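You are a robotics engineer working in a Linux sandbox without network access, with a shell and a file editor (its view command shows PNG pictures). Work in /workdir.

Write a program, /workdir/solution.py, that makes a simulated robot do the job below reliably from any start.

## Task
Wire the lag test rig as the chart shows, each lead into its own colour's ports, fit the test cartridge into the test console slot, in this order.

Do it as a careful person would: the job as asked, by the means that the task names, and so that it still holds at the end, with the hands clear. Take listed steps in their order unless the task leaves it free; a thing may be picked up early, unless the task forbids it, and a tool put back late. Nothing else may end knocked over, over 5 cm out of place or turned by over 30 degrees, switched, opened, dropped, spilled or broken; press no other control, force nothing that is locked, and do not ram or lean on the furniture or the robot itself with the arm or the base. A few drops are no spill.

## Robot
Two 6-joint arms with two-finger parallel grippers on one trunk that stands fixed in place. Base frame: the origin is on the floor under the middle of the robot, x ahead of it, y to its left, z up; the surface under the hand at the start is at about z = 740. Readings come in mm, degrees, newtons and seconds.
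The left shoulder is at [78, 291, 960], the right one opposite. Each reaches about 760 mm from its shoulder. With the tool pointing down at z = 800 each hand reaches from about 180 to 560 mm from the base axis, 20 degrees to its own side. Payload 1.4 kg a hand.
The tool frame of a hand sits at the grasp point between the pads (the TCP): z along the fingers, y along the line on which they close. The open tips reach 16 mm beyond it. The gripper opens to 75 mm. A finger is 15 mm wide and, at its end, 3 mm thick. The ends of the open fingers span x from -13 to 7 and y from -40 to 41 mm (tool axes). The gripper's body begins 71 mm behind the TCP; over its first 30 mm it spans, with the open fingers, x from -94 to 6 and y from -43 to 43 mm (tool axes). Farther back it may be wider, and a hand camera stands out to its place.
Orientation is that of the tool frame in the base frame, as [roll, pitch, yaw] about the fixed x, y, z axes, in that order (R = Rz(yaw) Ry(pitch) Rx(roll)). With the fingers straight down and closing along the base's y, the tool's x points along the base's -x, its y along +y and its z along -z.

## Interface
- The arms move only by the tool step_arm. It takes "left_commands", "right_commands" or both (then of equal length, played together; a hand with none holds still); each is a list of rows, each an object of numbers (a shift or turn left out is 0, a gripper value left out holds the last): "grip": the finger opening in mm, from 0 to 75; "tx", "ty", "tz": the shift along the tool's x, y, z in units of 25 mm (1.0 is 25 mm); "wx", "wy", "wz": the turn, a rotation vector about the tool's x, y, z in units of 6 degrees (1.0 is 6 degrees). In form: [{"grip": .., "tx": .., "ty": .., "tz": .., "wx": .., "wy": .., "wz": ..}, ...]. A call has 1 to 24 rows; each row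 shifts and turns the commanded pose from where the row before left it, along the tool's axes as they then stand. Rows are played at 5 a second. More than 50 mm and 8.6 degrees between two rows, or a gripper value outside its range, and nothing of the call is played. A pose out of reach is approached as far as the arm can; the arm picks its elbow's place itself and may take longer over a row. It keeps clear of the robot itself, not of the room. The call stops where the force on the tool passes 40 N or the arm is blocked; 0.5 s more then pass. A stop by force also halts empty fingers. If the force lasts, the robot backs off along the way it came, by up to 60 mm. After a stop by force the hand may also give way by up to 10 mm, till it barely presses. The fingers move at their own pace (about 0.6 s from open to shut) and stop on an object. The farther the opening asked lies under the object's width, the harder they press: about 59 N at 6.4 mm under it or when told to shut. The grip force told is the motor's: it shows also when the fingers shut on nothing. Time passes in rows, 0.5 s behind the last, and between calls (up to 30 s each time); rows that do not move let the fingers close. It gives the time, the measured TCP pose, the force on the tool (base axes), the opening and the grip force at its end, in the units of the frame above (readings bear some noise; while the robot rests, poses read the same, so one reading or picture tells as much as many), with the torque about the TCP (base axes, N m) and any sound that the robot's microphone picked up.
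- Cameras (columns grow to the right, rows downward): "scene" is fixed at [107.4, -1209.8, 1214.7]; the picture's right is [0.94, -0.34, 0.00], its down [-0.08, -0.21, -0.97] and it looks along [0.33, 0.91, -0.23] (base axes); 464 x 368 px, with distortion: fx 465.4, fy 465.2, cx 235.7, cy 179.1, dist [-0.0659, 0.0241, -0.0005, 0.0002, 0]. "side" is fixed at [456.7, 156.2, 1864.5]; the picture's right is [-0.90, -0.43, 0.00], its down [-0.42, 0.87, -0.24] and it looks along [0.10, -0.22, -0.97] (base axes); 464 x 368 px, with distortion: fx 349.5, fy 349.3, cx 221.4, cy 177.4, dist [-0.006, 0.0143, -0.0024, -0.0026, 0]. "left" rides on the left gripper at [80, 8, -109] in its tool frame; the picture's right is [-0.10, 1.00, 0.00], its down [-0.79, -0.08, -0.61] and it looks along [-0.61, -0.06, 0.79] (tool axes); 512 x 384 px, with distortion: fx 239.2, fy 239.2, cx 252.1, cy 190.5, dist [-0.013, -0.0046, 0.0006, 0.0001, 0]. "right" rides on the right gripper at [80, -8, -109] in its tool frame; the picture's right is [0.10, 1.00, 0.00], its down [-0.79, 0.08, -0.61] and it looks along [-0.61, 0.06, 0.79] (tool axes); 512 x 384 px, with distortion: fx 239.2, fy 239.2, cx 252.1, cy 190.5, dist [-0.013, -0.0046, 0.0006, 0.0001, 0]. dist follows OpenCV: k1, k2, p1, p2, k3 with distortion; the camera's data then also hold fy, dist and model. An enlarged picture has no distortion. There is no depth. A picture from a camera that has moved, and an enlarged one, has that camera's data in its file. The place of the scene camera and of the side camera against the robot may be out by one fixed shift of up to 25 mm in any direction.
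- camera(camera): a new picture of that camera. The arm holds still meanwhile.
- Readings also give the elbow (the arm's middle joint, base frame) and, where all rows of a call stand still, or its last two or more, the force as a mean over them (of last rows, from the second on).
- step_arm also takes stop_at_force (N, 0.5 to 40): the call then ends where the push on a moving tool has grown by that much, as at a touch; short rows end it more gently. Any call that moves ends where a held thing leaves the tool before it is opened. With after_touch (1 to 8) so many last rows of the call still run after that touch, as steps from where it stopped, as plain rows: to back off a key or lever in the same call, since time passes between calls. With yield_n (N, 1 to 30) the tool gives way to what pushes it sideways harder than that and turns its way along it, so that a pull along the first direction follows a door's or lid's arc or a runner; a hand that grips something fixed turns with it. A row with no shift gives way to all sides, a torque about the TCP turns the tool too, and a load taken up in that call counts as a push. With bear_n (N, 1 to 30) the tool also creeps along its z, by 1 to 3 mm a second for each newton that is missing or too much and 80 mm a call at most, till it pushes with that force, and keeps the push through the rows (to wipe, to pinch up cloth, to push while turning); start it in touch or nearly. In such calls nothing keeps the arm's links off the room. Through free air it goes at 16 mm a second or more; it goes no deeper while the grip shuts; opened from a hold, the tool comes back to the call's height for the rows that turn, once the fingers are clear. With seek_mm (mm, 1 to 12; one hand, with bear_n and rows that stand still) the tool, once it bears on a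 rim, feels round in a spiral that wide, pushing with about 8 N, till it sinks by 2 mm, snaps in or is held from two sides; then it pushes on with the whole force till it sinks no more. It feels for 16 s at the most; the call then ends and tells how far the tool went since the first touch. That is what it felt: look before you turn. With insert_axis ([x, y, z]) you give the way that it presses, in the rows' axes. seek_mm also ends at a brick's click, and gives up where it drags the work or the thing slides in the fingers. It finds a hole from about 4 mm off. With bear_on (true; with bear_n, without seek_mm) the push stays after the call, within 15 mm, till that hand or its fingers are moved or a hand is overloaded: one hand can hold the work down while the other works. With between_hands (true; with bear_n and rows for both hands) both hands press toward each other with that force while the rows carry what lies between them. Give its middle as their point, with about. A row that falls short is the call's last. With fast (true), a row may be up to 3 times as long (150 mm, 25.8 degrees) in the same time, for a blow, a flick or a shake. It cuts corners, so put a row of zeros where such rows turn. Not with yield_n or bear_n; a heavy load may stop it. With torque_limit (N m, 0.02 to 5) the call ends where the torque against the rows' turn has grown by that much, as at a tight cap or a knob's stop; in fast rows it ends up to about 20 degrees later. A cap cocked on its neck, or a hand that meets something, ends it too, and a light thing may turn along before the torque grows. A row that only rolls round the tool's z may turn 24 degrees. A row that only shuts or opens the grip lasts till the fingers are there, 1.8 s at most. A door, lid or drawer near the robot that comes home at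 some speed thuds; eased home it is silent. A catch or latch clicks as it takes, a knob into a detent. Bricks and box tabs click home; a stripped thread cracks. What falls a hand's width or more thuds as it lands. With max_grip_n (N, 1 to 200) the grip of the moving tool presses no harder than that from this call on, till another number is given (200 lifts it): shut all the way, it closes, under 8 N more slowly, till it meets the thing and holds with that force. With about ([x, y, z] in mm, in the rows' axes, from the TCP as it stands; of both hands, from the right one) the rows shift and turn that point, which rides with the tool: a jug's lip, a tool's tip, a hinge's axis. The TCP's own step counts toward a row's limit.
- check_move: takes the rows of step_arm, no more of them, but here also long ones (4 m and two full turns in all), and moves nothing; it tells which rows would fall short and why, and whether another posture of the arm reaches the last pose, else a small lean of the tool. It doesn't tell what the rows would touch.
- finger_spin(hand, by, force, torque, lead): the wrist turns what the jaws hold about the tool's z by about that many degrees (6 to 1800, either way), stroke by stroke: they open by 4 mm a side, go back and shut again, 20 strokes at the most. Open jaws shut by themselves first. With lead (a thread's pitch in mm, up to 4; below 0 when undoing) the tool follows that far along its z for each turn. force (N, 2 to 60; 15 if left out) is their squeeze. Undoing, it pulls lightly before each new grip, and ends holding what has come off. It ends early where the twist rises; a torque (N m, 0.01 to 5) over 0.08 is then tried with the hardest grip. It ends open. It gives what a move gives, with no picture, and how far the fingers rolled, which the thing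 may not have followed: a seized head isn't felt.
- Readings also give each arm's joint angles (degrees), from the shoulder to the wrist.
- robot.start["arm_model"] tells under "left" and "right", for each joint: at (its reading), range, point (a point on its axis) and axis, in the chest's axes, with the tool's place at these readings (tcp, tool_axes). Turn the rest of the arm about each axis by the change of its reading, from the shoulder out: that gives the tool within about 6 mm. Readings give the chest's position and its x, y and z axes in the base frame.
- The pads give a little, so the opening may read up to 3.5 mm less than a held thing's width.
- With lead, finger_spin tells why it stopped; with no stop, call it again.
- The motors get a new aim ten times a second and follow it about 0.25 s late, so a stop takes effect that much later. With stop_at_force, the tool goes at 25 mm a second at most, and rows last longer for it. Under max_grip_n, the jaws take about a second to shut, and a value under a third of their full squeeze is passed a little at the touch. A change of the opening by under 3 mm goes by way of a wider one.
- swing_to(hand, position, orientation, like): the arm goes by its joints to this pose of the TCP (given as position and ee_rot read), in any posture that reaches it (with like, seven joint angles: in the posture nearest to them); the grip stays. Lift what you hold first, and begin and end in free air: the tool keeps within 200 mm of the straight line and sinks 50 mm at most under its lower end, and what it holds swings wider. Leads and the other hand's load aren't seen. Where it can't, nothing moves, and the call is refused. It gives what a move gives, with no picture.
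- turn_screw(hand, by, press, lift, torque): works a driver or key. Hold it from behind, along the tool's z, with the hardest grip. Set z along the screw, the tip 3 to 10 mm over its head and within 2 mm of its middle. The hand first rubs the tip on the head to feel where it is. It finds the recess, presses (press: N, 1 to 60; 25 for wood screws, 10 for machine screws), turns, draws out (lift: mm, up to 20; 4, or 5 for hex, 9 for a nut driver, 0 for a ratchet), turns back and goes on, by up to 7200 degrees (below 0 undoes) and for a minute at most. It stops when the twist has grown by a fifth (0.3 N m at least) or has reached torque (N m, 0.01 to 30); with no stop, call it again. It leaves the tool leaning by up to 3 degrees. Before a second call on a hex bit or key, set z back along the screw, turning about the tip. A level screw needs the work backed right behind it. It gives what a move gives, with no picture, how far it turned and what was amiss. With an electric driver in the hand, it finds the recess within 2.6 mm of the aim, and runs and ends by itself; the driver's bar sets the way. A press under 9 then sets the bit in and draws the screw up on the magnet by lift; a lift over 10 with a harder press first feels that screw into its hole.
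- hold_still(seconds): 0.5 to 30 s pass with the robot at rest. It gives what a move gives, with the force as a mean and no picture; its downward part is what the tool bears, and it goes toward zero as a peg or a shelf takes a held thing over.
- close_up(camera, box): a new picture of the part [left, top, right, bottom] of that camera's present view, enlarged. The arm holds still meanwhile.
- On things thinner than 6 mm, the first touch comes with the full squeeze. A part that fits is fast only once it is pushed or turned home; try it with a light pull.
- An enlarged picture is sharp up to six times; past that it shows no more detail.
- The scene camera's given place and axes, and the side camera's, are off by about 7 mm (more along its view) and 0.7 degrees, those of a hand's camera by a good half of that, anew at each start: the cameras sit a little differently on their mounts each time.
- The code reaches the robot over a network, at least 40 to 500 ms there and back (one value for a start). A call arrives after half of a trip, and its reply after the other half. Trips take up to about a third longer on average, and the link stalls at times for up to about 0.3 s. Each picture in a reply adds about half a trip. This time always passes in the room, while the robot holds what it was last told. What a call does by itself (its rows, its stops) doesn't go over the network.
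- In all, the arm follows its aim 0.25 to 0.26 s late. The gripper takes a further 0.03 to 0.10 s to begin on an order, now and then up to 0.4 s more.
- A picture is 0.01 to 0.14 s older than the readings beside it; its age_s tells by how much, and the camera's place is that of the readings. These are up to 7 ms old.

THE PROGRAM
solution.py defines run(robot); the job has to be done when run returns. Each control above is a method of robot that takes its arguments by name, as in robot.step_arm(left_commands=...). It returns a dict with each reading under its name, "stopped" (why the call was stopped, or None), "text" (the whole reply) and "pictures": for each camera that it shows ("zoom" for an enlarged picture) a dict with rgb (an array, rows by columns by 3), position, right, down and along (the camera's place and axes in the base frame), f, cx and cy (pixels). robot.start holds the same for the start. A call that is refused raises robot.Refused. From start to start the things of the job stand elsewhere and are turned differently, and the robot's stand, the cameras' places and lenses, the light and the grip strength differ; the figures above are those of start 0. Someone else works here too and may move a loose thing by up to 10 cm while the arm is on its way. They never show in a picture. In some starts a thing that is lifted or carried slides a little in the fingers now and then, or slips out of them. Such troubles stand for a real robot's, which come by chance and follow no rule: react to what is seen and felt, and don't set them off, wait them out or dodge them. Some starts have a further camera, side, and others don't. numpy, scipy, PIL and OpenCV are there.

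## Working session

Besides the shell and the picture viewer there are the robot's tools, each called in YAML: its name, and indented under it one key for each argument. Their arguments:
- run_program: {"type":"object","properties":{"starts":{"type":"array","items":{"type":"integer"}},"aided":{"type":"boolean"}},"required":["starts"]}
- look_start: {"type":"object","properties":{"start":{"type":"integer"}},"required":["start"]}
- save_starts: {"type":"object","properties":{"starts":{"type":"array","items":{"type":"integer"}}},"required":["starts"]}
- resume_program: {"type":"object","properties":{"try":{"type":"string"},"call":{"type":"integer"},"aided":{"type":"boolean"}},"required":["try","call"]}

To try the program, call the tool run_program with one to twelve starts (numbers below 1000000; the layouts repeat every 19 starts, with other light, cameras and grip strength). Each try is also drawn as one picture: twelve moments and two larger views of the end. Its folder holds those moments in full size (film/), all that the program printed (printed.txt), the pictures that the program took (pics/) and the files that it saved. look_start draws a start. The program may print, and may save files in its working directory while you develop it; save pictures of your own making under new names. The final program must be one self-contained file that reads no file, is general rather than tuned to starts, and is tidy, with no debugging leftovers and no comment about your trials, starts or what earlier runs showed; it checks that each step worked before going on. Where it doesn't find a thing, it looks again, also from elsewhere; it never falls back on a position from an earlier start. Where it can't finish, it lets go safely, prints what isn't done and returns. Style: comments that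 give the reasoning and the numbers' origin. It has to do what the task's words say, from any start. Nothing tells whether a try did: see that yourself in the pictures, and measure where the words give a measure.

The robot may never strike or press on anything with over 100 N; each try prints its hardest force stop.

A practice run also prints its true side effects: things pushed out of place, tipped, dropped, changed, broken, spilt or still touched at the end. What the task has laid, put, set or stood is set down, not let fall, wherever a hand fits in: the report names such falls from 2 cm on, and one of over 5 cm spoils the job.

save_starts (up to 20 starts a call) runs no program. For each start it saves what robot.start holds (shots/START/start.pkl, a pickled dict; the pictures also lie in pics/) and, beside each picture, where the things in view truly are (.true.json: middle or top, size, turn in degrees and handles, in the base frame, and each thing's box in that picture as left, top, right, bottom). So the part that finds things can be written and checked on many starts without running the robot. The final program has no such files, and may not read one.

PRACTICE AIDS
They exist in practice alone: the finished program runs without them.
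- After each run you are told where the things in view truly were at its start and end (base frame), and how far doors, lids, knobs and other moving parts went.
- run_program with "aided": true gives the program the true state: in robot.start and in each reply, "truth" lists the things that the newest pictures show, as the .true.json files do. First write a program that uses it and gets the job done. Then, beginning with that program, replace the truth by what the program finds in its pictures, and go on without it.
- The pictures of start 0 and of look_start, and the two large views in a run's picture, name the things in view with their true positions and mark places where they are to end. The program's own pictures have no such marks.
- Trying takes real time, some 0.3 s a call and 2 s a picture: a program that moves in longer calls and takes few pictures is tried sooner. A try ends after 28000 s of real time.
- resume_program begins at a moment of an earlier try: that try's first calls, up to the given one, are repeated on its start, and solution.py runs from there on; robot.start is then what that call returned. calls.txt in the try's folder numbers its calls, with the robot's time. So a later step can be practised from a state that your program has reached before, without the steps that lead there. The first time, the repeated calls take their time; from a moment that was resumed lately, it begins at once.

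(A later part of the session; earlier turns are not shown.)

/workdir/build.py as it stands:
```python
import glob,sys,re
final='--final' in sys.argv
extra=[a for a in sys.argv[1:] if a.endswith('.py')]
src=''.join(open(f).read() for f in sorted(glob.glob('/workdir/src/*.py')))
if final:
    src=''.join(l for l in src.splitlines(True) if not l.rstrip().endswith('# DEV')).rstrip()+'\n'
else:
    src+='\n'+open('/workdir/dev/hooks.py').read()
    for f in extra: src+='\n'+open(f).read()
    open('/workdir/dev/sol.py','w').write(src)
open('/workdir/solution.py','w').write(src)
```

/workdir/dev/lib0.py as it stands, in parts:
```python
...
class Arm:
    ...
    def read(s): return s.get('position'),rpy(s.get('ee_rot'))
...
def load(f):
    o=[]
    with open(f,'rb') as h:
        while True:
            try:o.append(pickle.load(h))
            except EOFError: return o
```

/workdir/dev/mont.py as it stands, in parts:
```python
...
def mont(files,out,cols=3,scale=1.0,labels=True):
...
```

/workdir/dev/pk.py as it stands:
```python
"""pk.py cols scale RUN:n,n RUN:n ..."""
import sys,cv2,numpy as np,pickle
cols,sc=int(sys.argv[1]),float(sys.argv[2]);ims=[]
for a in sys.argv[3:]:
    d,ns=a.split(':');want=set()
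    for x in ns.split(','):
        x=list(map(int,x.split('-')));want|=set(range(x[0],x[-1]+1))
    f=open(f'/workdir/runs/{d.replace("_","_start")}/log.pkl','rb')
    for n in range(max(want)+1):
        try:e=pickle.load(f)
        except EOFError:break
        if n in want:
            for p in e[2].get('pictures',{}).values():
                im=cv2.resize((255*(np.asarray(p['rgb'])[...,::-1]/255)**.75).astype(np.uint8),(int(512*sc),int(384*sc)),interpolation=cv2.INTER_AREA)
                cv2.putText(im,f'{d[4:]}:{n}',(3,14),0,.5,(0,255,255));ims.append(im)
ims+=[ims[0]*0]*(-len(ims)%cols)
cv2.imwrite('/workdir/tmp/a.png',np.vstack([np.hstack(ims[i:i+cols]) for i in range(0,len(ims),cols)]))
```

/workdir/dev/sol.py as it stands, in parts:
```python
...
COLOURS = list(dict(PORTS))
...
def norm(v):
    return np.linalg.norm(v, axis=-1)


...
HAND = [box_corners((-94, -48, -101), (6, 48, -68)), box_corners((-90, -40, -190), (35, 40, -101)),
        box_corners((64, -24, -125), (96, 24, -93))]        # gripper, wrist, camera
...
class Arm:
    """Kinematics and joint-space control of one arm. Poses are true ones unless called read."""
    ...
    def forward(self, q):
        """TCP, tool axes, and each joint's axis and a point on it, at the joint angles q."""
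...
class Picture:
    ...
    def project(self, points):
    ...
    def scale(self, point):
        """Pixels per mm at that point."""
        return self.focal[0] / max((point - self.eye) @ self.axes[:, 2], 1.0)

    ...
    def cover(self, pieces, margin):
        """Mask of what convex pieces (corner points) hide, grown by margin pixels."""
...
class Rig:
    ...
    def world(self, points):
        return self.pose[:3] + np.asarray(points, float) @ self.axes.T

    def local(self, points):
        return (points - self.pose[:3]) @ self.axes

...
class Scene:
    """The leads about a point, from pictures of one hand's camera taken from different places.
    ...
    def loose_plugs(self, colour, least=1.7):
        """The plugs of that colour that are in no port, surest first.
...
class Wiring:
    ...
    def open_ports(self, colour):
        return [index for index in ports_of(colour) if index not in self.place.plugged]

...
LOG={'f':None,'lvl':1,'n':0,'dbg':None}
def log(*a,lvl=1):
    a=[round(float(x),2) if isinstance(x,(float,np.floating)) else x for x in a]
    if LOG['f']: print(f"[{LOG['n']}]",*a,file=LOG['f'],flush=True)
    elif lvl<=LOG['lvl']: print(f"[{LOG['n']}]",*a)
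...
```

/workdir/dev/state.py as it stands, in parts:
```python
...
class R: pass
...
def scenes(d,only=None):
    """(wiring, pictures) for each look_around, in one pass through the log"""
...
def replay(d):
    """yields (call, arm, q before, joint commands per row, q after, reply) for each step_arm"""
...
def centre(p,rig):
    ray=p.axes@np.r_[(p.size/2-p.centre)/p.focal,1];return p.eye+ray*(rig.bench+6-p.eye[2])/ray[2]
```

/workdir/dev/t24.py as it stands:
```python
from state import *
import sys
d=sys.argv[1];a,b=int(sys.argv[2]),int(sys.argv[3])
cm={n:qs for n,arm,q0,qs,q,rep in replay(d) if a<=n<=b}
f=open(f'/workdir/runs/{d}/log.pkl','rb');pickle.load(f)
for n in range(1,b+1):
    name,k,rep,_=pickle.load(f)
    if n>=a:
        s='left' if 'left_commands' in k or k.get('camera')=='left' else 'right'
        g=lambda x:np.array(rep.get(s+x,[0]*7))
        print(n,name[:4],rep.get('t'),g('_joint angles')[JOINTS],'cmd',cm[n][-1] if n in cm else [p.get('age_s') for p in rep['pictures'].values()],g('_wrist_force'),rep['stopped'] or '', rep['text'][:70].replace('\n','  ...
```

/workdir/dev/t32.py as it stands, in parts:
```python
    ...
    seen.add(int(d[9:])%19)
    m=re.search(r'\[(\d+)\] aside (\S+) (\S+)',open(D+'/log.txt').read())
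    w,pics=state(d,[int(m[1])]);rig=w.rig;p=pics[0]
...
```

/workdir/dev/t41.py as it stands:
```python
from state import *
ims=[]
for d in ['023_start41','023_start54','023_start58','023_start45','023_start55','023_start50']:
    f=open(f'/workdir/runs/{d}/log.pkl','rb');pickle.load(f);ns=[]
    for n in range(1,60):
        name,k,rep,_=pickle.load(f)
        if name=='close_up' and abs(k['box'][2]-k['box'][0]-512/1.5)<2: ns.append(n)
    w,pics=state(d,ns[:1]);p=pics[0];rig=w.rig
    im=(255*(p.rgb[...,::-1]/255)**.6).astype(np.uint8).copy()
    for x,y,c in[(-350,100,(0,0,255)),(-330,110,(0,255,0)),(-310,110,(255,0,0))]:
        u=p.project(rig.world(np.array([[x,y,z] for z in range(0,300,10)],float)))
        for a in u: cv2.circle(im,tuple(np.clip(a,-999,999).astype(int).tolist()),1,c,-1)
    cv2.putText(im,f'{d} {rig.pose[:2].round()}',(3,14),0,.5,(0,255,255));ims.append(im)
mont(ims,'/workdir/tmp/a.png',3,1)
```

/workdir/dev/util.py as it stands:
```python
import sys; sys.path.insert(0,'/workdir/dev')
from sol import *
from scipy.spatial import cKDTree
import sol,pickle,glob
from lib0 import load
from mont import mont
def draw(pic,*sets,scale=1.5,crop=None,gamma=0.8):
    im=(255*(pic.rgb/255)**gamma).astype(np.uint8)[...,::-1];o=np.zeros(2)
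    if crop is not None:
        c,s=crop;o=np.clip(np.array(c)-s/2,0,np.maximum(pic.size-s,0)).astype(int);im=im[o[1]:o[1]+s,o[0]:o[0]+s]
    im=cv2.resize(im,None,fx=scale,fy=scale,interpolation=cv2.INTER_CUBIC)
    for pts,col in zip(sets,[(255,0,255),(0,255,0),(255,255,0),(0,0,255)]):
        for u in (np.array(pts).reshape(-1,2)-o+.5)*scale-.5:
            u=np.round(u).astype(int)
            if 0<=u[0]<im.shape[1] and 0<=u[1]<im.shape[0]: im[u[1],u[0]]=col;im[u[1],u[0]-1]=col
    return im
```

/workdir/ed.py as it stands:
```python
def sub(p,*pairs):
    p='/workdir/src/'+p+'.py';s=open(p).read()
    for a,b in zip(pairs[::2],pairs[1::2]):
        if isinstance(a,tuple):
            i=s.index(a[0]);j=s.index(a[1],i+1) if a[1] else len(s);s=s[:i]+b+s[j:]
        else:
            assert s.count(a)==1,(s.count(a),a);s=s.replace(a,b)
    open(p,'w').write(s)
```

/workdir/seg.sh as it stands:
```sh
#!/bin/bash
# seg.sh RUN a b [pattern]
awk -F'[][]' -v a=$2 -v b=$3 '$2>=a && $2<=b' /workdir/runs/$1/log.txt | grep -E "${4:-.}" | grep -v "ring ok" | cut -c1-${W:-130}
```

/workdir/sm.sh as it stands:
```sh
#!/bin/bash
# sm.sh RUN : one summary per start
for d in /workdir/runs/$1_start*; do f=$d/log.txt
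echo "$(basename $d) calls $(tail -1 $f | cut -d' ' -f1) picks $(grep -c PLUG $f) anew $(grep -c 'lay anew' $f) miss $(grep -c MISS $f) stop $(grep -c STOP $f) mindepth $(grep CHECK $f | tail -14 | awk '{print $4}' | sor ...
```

View /workdir/tmp/a.png

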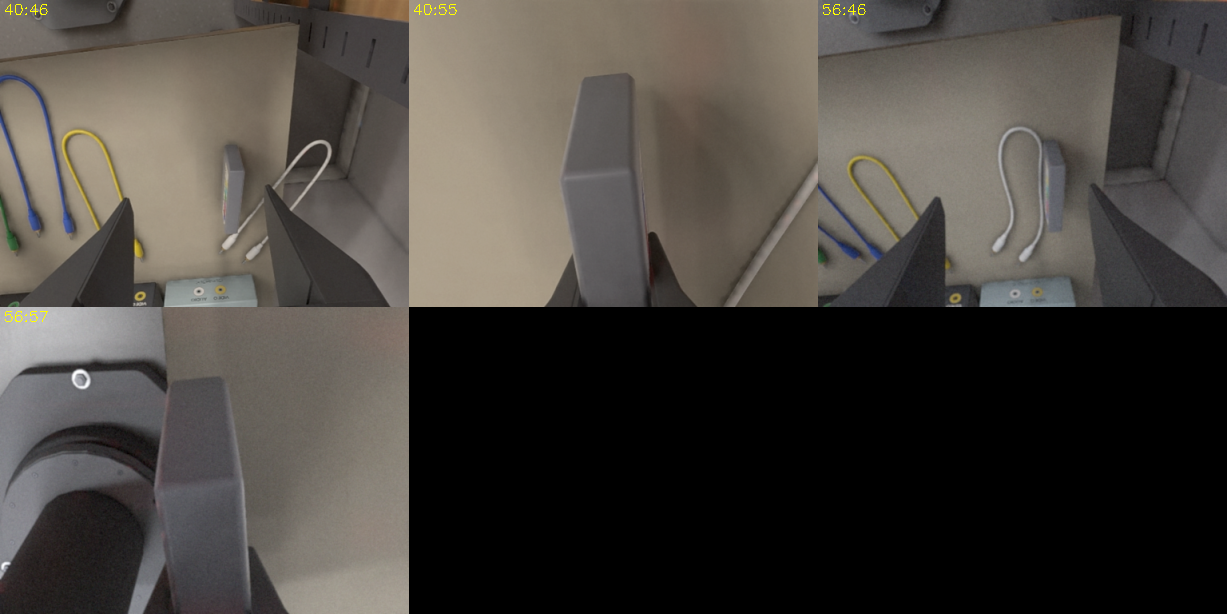

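```bash
cd /workdir/dev && sed -i 's/state(d,ns\[:1\]);p=pics\[0\]/state(d,[ns[0]-1,ns[0]]);p=pics[-1]/' t41.py && python3 t41.py
```

```text
(no output)
```

View /workdir/tmp/a.png

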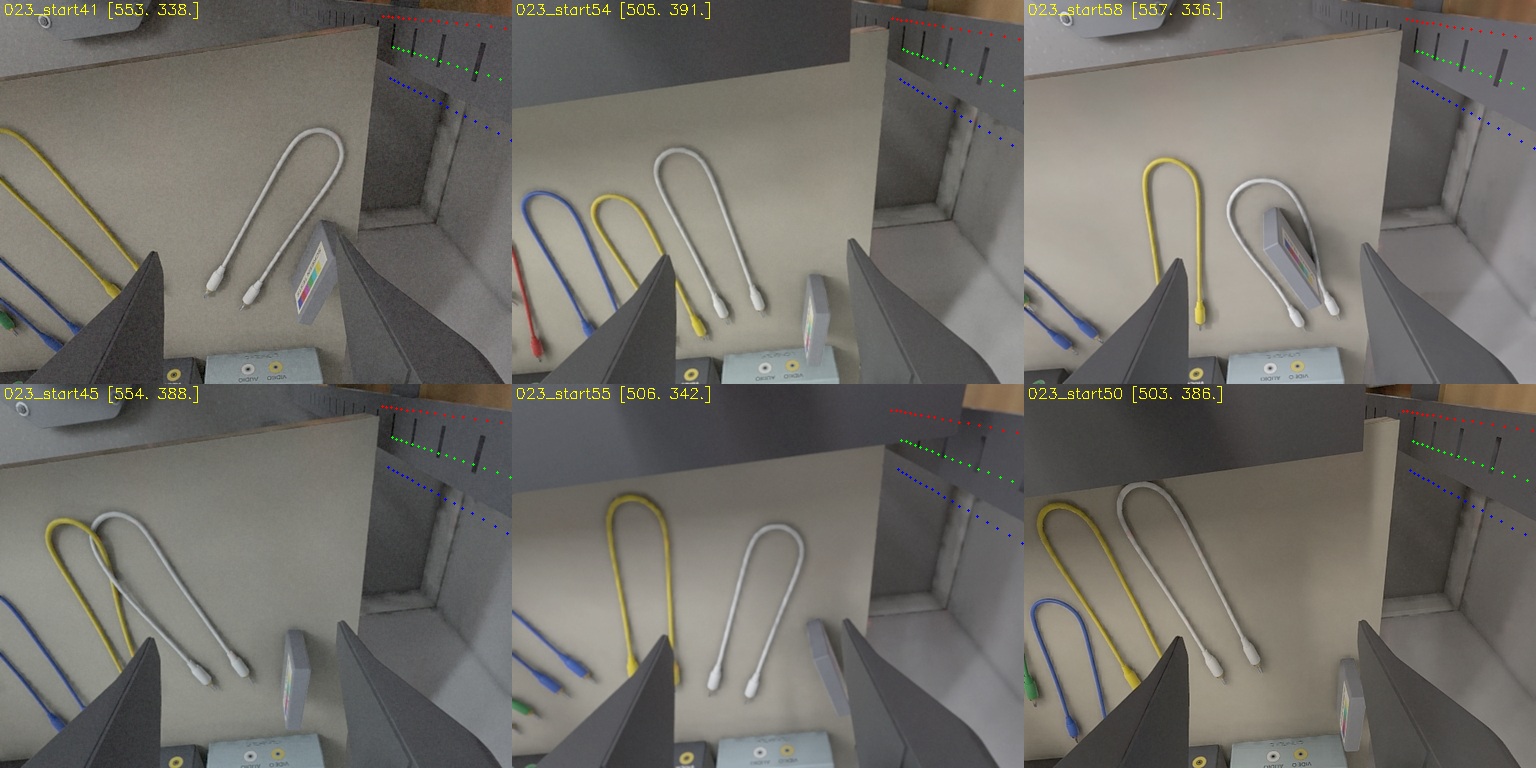

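```bash
cd /workdir && ./sm.sh 023 | cut -c1-200; grep -H STOP runs/023_start{54,55,50,51}/log.txt | sed -E 's/"(left|right) joints allow[^"]*",?//' | cut -c1-300
```

```text
023_start40 calls [83] picks 0 anew 0 miss 0 stop 5 mindepth  | [56] stand_aside left arm: stopped in row 17 (left [62] stand_aside left arm: stopped in row 20 (left [68] stand_aside left arm: stopped
023_start41 calls [595] picks 17 anew 3 miss 4 stop 0 mindepth 12.63 | 
023_start43 calls [652] picks 17 anew 3 miss 10 stop 0 mindepth 13.18 | 
023_start45 calls [686] picks 19 anew 3 miss 4 stop 0 mindepth 12.84 | [308] SNAG [331] SNAG 
023_start46 calls [683] picks 18 anew 4 miss 9 stop 0 mindepth 13.11 | 
023_start50 calls [663] picks 17 anew 2 miss 7 stop 3 mindepth 13.47 | [197] left arm: robot holds hand off [225] left arm: robot holds hand off [255] SNAG 
023_start51 calls [742] picks 19 anew 4 miss 5 stop 2 mindepth 12.56 | [187] left arm: stopped in row 10 (left hand): hel [215] left arm: stopped in row 1 (left hand): held 
023_start54 calls [688] picks 18 anew 2 miss 5 stop 1 mindepth 13.31 | [229] right arm: stopped in row 11 (right hand): a [561] SNAG 
023_start55 calls [584] picks 17 anew 2 miss 4 stop 1 mindepth 13.1 | [293] right arm: stopped in row 7 (right hand): he 
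023_start56 calls [85] picks 0 anew 0 miss 0 stop 5 mindepth  | [58] stand_aside left arm: stopped in row 9 (left  [64] stand_aside left arm: stopped in row 21 (left [70] stand_aside left arm: stopped
023_start58 calls [539] picks 15 anew 1 miss 0 stop 0 mindepth 13.25 | 
023_start63 calls [578] picks 16 anew 2 miss 3 stop 0 mindepth 13.34 | 
runs/023_start54/log.txt:[229] STOP ['t: 375.7',  'stops so far: 1', 'stopped in row 11 (right hand): the arm was blocked; the commanded pose is now the measured one']
runs/023_start55/log.txt:[293] STOP ['t: 526.3',  'stopped in row 7 (right hand): the held thing left the tool; the commanded pose is now the measured one']
runs/023_start50/log.txt:[197] STOP ['t: 307.6', "left hand out of reach, approached as far as the arm can: row 4 (row 4: the arm would meet the robot's body; short by 40.0 mm and 2.0 degrees)", ]
runs/023_start50/log.txt:[198] STOP ['t: 308.4', "left hand out of reach, approached as far as the arm can: row 1 (row 1: the arm would meet the robot's body; short by 4.0 mm and 1.0 degrees)", ]
runs/023_start50/log.txt:[225] STOP ['t: 348.2', "left hand out of reach, approached as far as the arm can: row 3 (row 3: the arm would meet the robot's body; short by 23.0 mm and 1.0 degrees)", ]
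runs/023_start51/log.txt:[187] STOP ['t: 289.2',  'stopped in row 10 (left hand): the held thing left the tool; the commanded pose is now the measured one']
runs/023_start51/log.txt:[215] STOP ['t: 330.1',  'stopped in row 1 (left hand): the held thing left the tool; the commanded pose is now the measured one']
```

```bash
cd /workdir && W=120 ./seg.sh 023_start54 195 232 "PLUG|PORT|strayed|closed|lift|hold|feel|push|MISS|lay anew"; cd dev; python3 t24.py 023_start54 226 230 | cut -c1-200; cd ..; W=120 ./seg.sh 023_start50 170 226 "PLUG|PORT|strayed|closed|lift|hold |feel|push|MISS|lay anew"; cd dev;  python3 t24.py 023_start50 195 198 | cut -c1-200;python3 t24.py 023_start50 224 225 | cut -c1-200
```

```text
[199] PORT 10
[199] PLUG black right [ -74.33 -603.71    5.82] [-23.41  -0.4 ] cost 0.07 True 31 19.6 0.0
[209] strayed 1.5 0.82
[212] closed 10.6
[212] lift [0. 0. 0.] 45.68
[214] hold [-4.56 -0.08 -2.69  0.26 -0.78] 0.77 0.6
[217] hold [-4.28  0.19 -3.48  0.03 -1.93] 0.88 0.74
[225] feel [-22.38 -94.2    1.88]
[227] hold [-5.56  0.05 -3.02 -1.23 -3.85] 0.81 0.71
[227] MISS [-25.27 -95.49   0.9 ] [   0.   -102.91  -10.32]
226 step 370.7 [ 28.9  39.3 102.6  23.  125.2  24.2] cmd [ 29.92  39.2  101.72  16.27 121.29  25.21] [-4.4 -4.6  3.8]  
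227 clos None [0 0 0 0 0 0] cmd [0.043] [0 0 0 0 0 0 0]  
228 step 372.3 [ 28.9  39.3 102.6  23.9 125.2  24.3] cmd [ 29.94  39.26 101.8   21.07 121.19  25.23] [-1.2 -4.7  2.1]  
229 step 375.7 [ 27.8  34.9 111.7  12.  122.8  22.1] cmd [ 32.74  32.96 110.77  -0.75 101.18  25.35] [ 0.8 -1.7  1.4] stopped in row 11 (right hand): the arm was blocked; the commanded pose is now the
230 step 376.7 [ 27.8  34.9 111.7  12.1 123.   22.1] cmd [ 27.8   34.88 111.7   12.01 122.81  22.1 ] [ 0.2 -2.1  2. ]  
[170] push 8 [8.25 1.34 1.74] 
[171] push 11 [13.71  1.66  1.9 ] snap
195 step 305.9 [ 36.6 -16.5 138.4  40.9  98.9  34.7] cmd [ 36.7  -16.55 138.72  41.18  98.89  33.96] [ 4.2 -2.6  0.7]  
196 clos None [0 0 0 0 0 0] cmd [0.042] [0 0 0 0 0 0 0]  
197 step 307.6 [ 26.6 -22.5 142.   41.7  94.8  18.1] cmd [-25.97 -20.67 140.92  41.72  82.03 -26.84] [ 3.5 -4.4  1.5]  
198 step 308.4 [ 26.6 -22.5 142.   41.7  94.6  17.6] cmd [-26.74 -21.84 141.78  41.49  81.84 -27.19] [ 2.9 -4.4  1.2]  
224 clos None [0 0 0 0 0 0] cmd [0.041] [0 0 0 0 0 0 0]  
225 step 348.2 [ 24.3 -22.7 141.7  41.   94.3  17.9] cmd [-57.5    2.66 118.75  41.26  74.68 -51.12] [ 2.3 -3.3  2.2]  
```

```bash
cd /workdir/dev && cat > t42.py <<'EOF'
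from state import *
f=open('/workdir/runs/023_start50/log.pkl','rb');r=R();r.start=pickle.load(f)[2];a=Arm(r,'left')
for q in ([26.6,-22.5,142,41.7,94.8,18.1],[24.3,-22.7,141.7,41,94.3,17.9],[36.6,-16.5,138.4,40.9,98.9,34.7],[-25.97,-20.67,140.92,41.72,82.03,-26.84]):
    p,A,_,pts=a.forward(np.array(q));c=p+np.vstack(HAND)@A.T;print(p,c[c[:,0].argsort()[:4]].round().tolist(),pts[3:5].round().tolist())
print(a.points[:2])
EOF
python3 t42.py; cd ..; W=150 ./seg.sh 023_start50 175 240 "  plug|CKPT|PLUG" | head -20; python3 dev/pk.py 4 0.7 023_54:195,197,199,209,214,217,227,236-240 023_50:178-196
```

```text
[238.8  210.81 894.04] [[105.0, 207.0, 981.0], [112.0, 255.0, 980.0], [115.0, 205.0, 951.0], [122.0, 253.0, 949.0]] [[205.0, 228.0, 1135.0], [259.0, 200.0, 1078.0]]
[246.01 214.92 896.65] [[111.0, 208.0, 981.0], [116.0, 256.0, 980.0], [122.0, 206.0, 951.0], [127.0, 254.0, 950.0]] [[207.0, 234.0, 1137.0], [264.0, 208.0, 1081.0]]
[238.66 168.57 892.6 ] [[107.0, 151.0, 980.0], [108.0, 199.0, 978.0], [117.0, 149.0, 950.0], [118.0, 197.0, 948.0]] [[208.0, 190.0, 1135.0], [256.0, 154.0, 1076.0]]
[246.8  387.2  893.72] [[114.0, 366.0, 979.0], [115.0, 414.0, 980.0], [124.0, 366.0, 949.0], [126.0, 414.0, 950.0]] [[212.0, 374.0, 1135.0], [266.0, 400.0, 1077.0]]
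[[ 60.  300.  919.1]
 [ 79.4 295.2 960. ]]
[180]   plug white [  0.34 147.03  17.96] [15.16  0.2 ] 1.06 0.0
[180]   plug white [-221.9    86.44    8.23] [-112.02   -0.47] 0.87 0.2
[180]   plug white [-90.57  25.15  67.79] [172.42   3.26] 0.94 0.19
[180]   plug white [-229.82   79.72    5.14] [-173.93    0.49] 1.31 0.35
[180]   plug white [ 18.44 151.64   5.89] [172.49  -0.18] 0.84 0.0
[180]   plug white [  1.75 145.85   5.76] [-157.7     0.57] 0.69 0.0
[186]   plug white [-150.46  -31.05    8.12] [46.95 -0.59] 1.72 0.9
[186]   plug white [-150.33  -30.92    8.2 ] [46.92 -0.97] 1.83 0.9
[186]   plug white [29.56 94.28  5.65] [-136.08   -1.64] 0.94 0.17
[186]   plug white [-150.28  -30.88    8.2 ] [46.91 -0.98] 1.65 0.89
[192]   plug white [ 19.92 169.76   5.89] [14.97  0.34] 1.03 0.0
[192]   plug white [-232.75   83.82    8.77] [98.65  1.71] 0.93 0.12
[192]   plug white [-93.46  20.09  68.87] [-180.24   -2.23] 0.91 0.24
[192]   plug white [-230.95   80.81    6.45] [-173.98    0.38] 1.35 0.29
[192]   plug white [-229.5    69.97   47.21] [-5.37  3.07] 1.26 0.32
[192]   plug white [-92.27 125.96  43.38] [-164.96   -0.14] 0.85 0.05
[199] CKPT
[208]   plug white [ 27.26 158.42   7.67] [7.84 0.54] 1.12 0.03
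[208]   plug white [ -4.06 151.64   5.95] [-165.04    0.25] 0.89 0.0
[208]   plug white [  8.03 128.74   5.69] [-119.75   -0.05] 0.73 0.0
```

View /workdir/tmp/a.png

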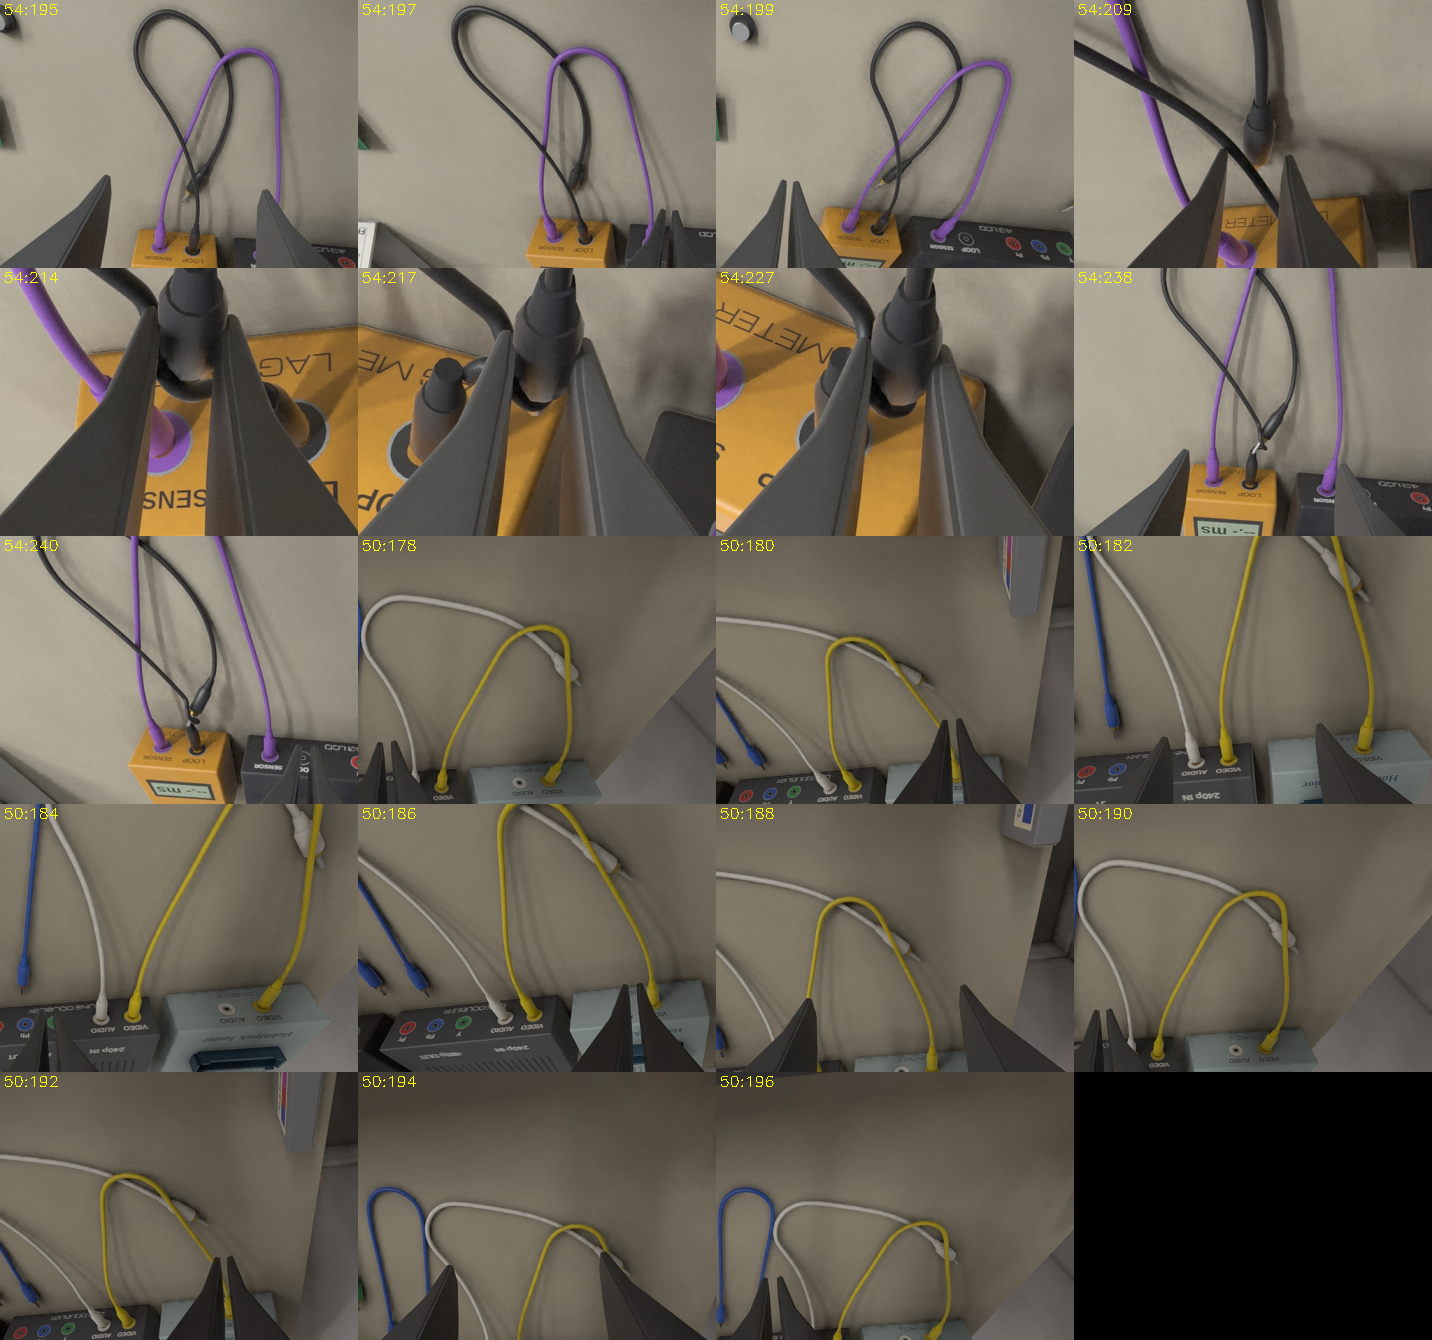

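```bash
cd /workdir/dev && cat > t43.py <<'EOF'
from state import *
sol.LOG['lvl']=0
ims=[]
for w,col,pics in scenes('023_start50',[178,190,208]):
    j,rig=w.place,w.rig;s=Scene(j,centre(pics[0],rig),pics)
    for p,m in zip(pics,s.maps):
        c=p.project(rig.world([-150,-31,8]));q=copy=p.rgb.copy()
        ims.append(draw(p,crop=(c,100),scale=2));p.rgb=np.repeat(m['white'][...,None],3,2)*255;ims.append(draw(p,crop=(c,100),scale=2));p.rgb=q
mont(ims,'/workdir/tmp/a.png',6,1)
EOF
python3 t43.py
```

```text
(no output)
```

View /workdir/tmp/a.png

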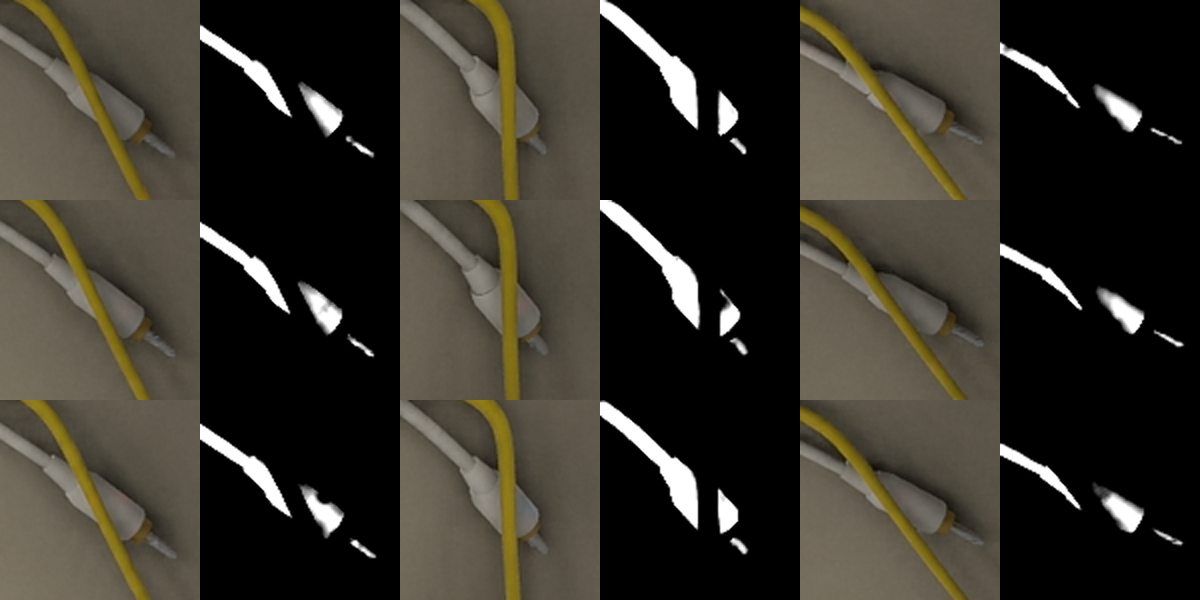

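```bash
cd /workdir && cat > /tmp/e.py <<'EOF'
import sys; sys.path.insert(0,'/workdir')
from ed import sub
sub('h_scene',
'''            own = maps[colour] * (1 - picture.cover(wired, 2 * picture.scale(self.centre)))
''','''            scale = picture.scale(self.centre)
            own = maps[colour] * (1 - picture.cover(wired, 2 * scale))
            # A cable across a plug cuts it in two; such gaps are bridged.
            across = cv2.dilate(np.max([maps[other] for other in COLOURS if other != colour], 0), disc(1.2 * scale))
            own = np.maximum(own, BRIDGE * across * cv2.morphologyEx(own, cv2.MORPH_CLOSE, disc(8 * scale)))
''')
sub('c_picture','''def hsv(rgb):''','''def disc(radius):
    return cv2.getStructuringElement(cv2.MORPH_ELLIPSE, (2 * round(radius) + 1,) * 2)

BRIDGE = 1  # DEV

def hsv(rgb):''')
EOF
python3 /tmp/e.py && python3 build.py && cd dev && cat > t44.py <<'EOF'
from state import *
import time
sol.LOG['lvl']=0
for d in sys.argv[1:]:
  tot=[0,0,0]
  for w,col,pics in scenes(d):
    if col is None: continue
    j,rig=w.place,w.rig;s=Scene(j,centre(pics[0],rig),pics);res=[]
    for b in(0,1):
        sol.BRIDGE=b;L=[];sol.log=lambda *a,**k:L.append(a) if a[0]=='  plug' else None
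        pl=s.loose_plugs(col,1.4)
        res.append([(rig.local(p[:3])[:2].round().astype(int).tolist(),)+max((round(a[4],2),round(a[5],2)) for a in L if norm(a[2]-rig.local(p[:3]))<1e-6) for p in pl])
    k=len(w.open_ports(col));cnt=[sum(x[1]>1.7 for x in r) for r in res];tot[0]+=k;tot[1]+=cnt[0];tot[2]+=cnt[1]
    if cnt!=[k,k]: print(d[-2:],pics[0].n,col,k,str(res).replace('np.float64','').replace('(','').replace(')',''))
  print(d,tot)
EOF
(timeout 560 python3 t44.py 023_start50 023_start54 020_start35 023_start43 > /tmp/o1 &  timeout 560 python3 t44.py 023_start45 023_start51 020_start27 023_start46 >/tmp/o2; wait); cat /tmp/o1 /tmp/o2 | cut -c1-220
```

```text
50 176 white 1 [[], [[-150, -31], 1.72, 0.9]]
50 188 white 1 [[[-150, -31], 1.69, 0.97], [[-150, -31], 1.86, 0.97]]
50 204 white 1 [[[-150, -31], 1.65, 0.91], [[-150, -31], 1.67, 0.9]]
50 216 white 1 [[], [[-150, -31], 1.81, 0.9]]
50 231 white 1 [[], [[-150, -30], 1.76, 0.9]]
50 243 white 1 [[[-150, -31], 1.69, 0.9], [[-150, -30], 1.85, 0.9]]
023_start50 [33, np.int64(27), np.int64(32)]
54 168 black 2 [[[-119, -626], 2.32, 0.93, [-131, -671], 2.27, 0.86, [-187, -604], 1.4, 0.64], [[-119, -626], 2.32, 0.93, [-131, -671], 2.27, 0.86, [-181, -606], 1.78, 0.65]]
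54 238 black 1 [[[-63, -585], 1.79, 0.81], []]
023_start54 [27, np.int64(27), np.int64(27)]
35 590 green 2 [[[-144, -380], 2.21, 0.73, [-150, -346], 1.66, 0.81], [[-144, -380], 2.21, 0.73, [-150, -346], 1.97, 0.81]]
35 617 green 2 [[[-144, -379], 2.2, 0.72, [-149, -345], 1.57, 0.76], [[-144, -379], 2.19, 0.72, [-149, -345], 1.89, 0.76]]
35 652 green 1 [[[-148, -341], 1.61, 0.66], [[-148, -343], 1.86, 0.71]]
35 658 green 1 [[[-149, -339], 1.59, 0.57], [[-147, -344], 1.9, 0.74]]
35 664 green 1 [[[-152, -336], 1.57, 0.55], [[-146, -343], 1.82, 0.67]]
35 670 green 1 [[[-149, -336], 1.61, 0.54], [[-147, -343], 1.87, 0.8]]
35 684 green 1 [[[-146, -343], 1.56, 0.61], [[-148, -344], 1.77, 0.67]]
35 690 green 1 [[], []]
35 725 green 1 [[[-147, -344], 1.62, 0.77], [[-148, -344], 1.82, 0.69]]
35 731 green 1 [[[-146, -344], 1.67, 0.63], [[-146, -344], 1.92, 0.72]]
35 737 green 1 [[[-148, -338], 1.51, 0.6], [[-146, -343], 1.86, 0.71]]
35 743 green 1 [[[-152, -332], 1.56, 0.58], [[-151, -335], 1.86, 0.7]]
35 757 green 1 [[[-147, -343], 1.58, 0.69], [[-147, -343], 1.8, 0.66]]
35 763 green 1 [[], []]
35 798 green 1 [[[-152, -337], 1.55, 0.55], [[-147, -344], 1.84, 0.7]]
35 810 green 1 [[[-146, -343], 1.59, 0.74], [[-146, -343], 1.83, 0.7]]
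35 816 green 1 [[[-153, -336], 1.64, 0.61], [[-150, -345], 1.86, 0.8]]
35 830 green 1 [[[-152, -336], 1.51, 0.52], [[-149, -341], 1.77, 0.63]]
35 836 green 1 [[], []]
020_start35 [55, np.int64(36), np.int64(52)]
43 65 white 2 [[[-56, -7], 2.17, 0.65], [[-56, -7], 2.17, 0.65]]
023_start43 [26, np.int64(25), np.int64(25)]
45 514 white 2 [[[-29, -35], 2.41, 0.93], [[-29, -35], 2.41, 0.93]]
023_start45 [32, np.int64(31), np.int64(31)]
51 171 white 2 [[[-137, -76], 2.42, 0.95, [-127, -33], 1.49, 0.58], [[-137, -76], 2.35, 0.94, [-124, -33], 1.85, 0.88]]
51 195 white 2 [[[-139, -76], 2.39, 0.93, [-124, -33], 1.63, 0.82], [[-139, -76], 2.37, 0.93, [-124, -33], 1.8, 0.82]]
023_start51 [29, np.int64(27), np.int64(29)]
27 267 purple 2 [[[-102, -566], 2.47, 0.94, [-97, -516], 2.37, 0.89, [-186, -545], 1.74, 0.71], [[-102, -566], 2.47, 0.94, [-97, -516], 2.37, 0.89, [-187, -545], 1.79, 0.66]]
020_start27 [35, np.int64(36), np.int64(36)]
46 280 purple 2 [[[-102, -566], 2.43, 0.9, [-97, -516], 2.42, 0.94, [-181, -546], 1.65, 0.64], [[-102, -566], 2.43, 0.9, [-97, -516], 2.42, 0.94, [-182, -546], 1.75, 0.63]]
023_start46 [28, np.int64(28), np.int64(29)]
```

```bash
cd /workdir/dev && cat > t45.py <<'EOF'
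from state import *
import re
allv=[]
for D in sorted(glob.glob('/workdir/runs/02[03]_start*')):
    d=D.split('/')[-1];txt=open(D+'/log.txt').read().split('\n');ev=[(int(re.match(r'\[(\d+)\]',l).group(1)),l) for l in txt if re.match(r'\[\d+\] (lift|snag|lay anew)',l)]
    want={n+1:l.split()[1] for n,l in ev};want.update({n+2:'touch' for n,l in ev if 'snag' in l})
    for n,a,q0,qs,q,rep in replay(d):
        if n in want:
            lead=qs[-1]-q;v=norm(lead[3:5]);allv.append((round(v,1),d,n,want[n],lead.round(1).tolist()))
allv.sort(reverse=True)
for x in allv[:22]:print(x)
print(np.percentile([x[0] for x in allv],[50,90,97]),len(allv))
EOF
timeout 570 python3 t45.py | sed 's/np.float64//'
```

```text
((57.4), '020_start35', 556, 'lift', [-38.1, -1.9, -34.6, 51.7, -24.9, -53.4])
((38.5), '023_start50', 282, 'touch', [-43.6, 34.1, -72.8, 36.9, -10.8, -28.5])
((36.2), '023_start50', 281, 'snag', [-45.0, 33.3, -67.5, 33.6, -13.6, -29.1])
((29.4), '020_start35', 558, 'lay', [-32.5, -10.2, -14.6, 18.6, -22.8, -42.7])
((27.7), '023_start50', 336, 'touch', [-59.7, -8.9, 21.2, -22.0, -16.9, -46.1])
((27.1), '023_start50', 335, 'lay', [-60.5, -9.3, 21.7, -22.2, -15.6, -46.8])
((25.6), '023_start50', 379, 'snag', [-52.0, -12.5, 24.6, -22.1, -13.0, -38.2])
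((24.0), '023_start50', 431, 'lift', [-57.0, -18.4, 27.4, -15.8, -18.1, -41.2])
((23.9), '023_start50', 305, 'lift', [-65.5, -5.0, 2.0, 0.7, -23.9, -48.1])
((23.7), '023_start50', 257, 'touch', [-54.1, 24.1, -48.0, 12.6, -20.0, -36.7])
((22.5), '023_start50', 380, 'touch', [-51.5, -11.3, 22.3, -19.1, -11.8, -38.1])
((22.5), '023_start50', 254, 'lift', [-54.1, 27.7, -47.0, 7.3, -21.3, -36.0])
((21.7), '023_start50', 256, 'snag', [-54.0, 28.3, -46.6, 6.7, -20.7, -36.2])
((20.9), '023_start50', 404, 'snag', [-57.1, 0.6, -6.7, -0.3, -20.9, -40.1])
((20.7), '023_start54', 216, 'touch', [4.1, 1.3, -3.5, -13.1, -16.0, 2.5])
((20.3), '023_start50', 353, 'snag', [-54.3, -8.2, 15.6, -16.1, -12.4, -39.9])
((20.1), '023_start50', 402, 'lift', [-56.7, 1.3, -9.0, -2.9, -19.8, -39.9])
((19.6), '023_start50', 279, 'lift', [-51.4, 27.8, -49.4, 6.0, -18.6, -34.6])
((19.4), '023_start50', 377, 'lift', [-57.2, -2.3, -2.9, 0.0, -19.4, -40.5])
((19.1), '023_start50', 333, 'lift', [-62.5, -6.6, 4.2, 11.8, -15.0, -50.0])
((18.0), '023_start50', 433, 'snag', [-56.1, -1.1, 0.4, -6.7, -16.7, -39.1])
((17.5), '023_start50', 307, 'snag', [-55.1, 7.7, -16.5, 3.9, -17.1, -37.5])
[0.7 1.1 5. ] 1071
```

```bash
cd /workdir/dev && sed -i "s/^    want={/    if any('out of reach' in l for l in txt): continue\n    want={/" t45.py && timeout 570 python3 t45.py | sed 's/np.float64//' | (head -10; tail -1)
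```

```text
((20.7), '023_start54', 216, 'touch', [4.1, 1.3, -3.5, -13.1, -16.0, 2.5])
((12.6), '023_start51', 215, 'lay', [-12.5, 13.3, -1.5, -12.6, 0.9, 4.6])
((12.1), '023_start54', 215, 'snag', [4.4, 0.9, -2.7, -6.1, -10.4, 1.8])
((4.3), '023_start54', 256, 'lift', [-0.4, -1.3, -1.5, 2.6, 3.5, 0.3])
((3.7), '023_start54', 592, 'lay', [1.8, 1.0, -0.2, -1.1, -3.5, 0.6])
((3.3), '023_start54', 299, 'lift', [-0.8, -0.1, -2.0, 2.6, 2.0, 0.1])
((3.2), '023_start54', 258, 'snag', [-0.8, 1.8, -1.2, 1.8, 2.7, 0.1])
((2.8), '023_start54', 301, 'snag', [-0.9, -0.9, 0.0, 1.7, 2.2, 0.5])
((2.8), '023_start54', 259, 'touch', [-1.1, 1.8, -0.9, 1.8, 2.1, -0.4])
((2.6), '023_start54', 302, 'touch', [-1.3, 2.3, -1.2, 1.7, 2.0, -0.8])
```

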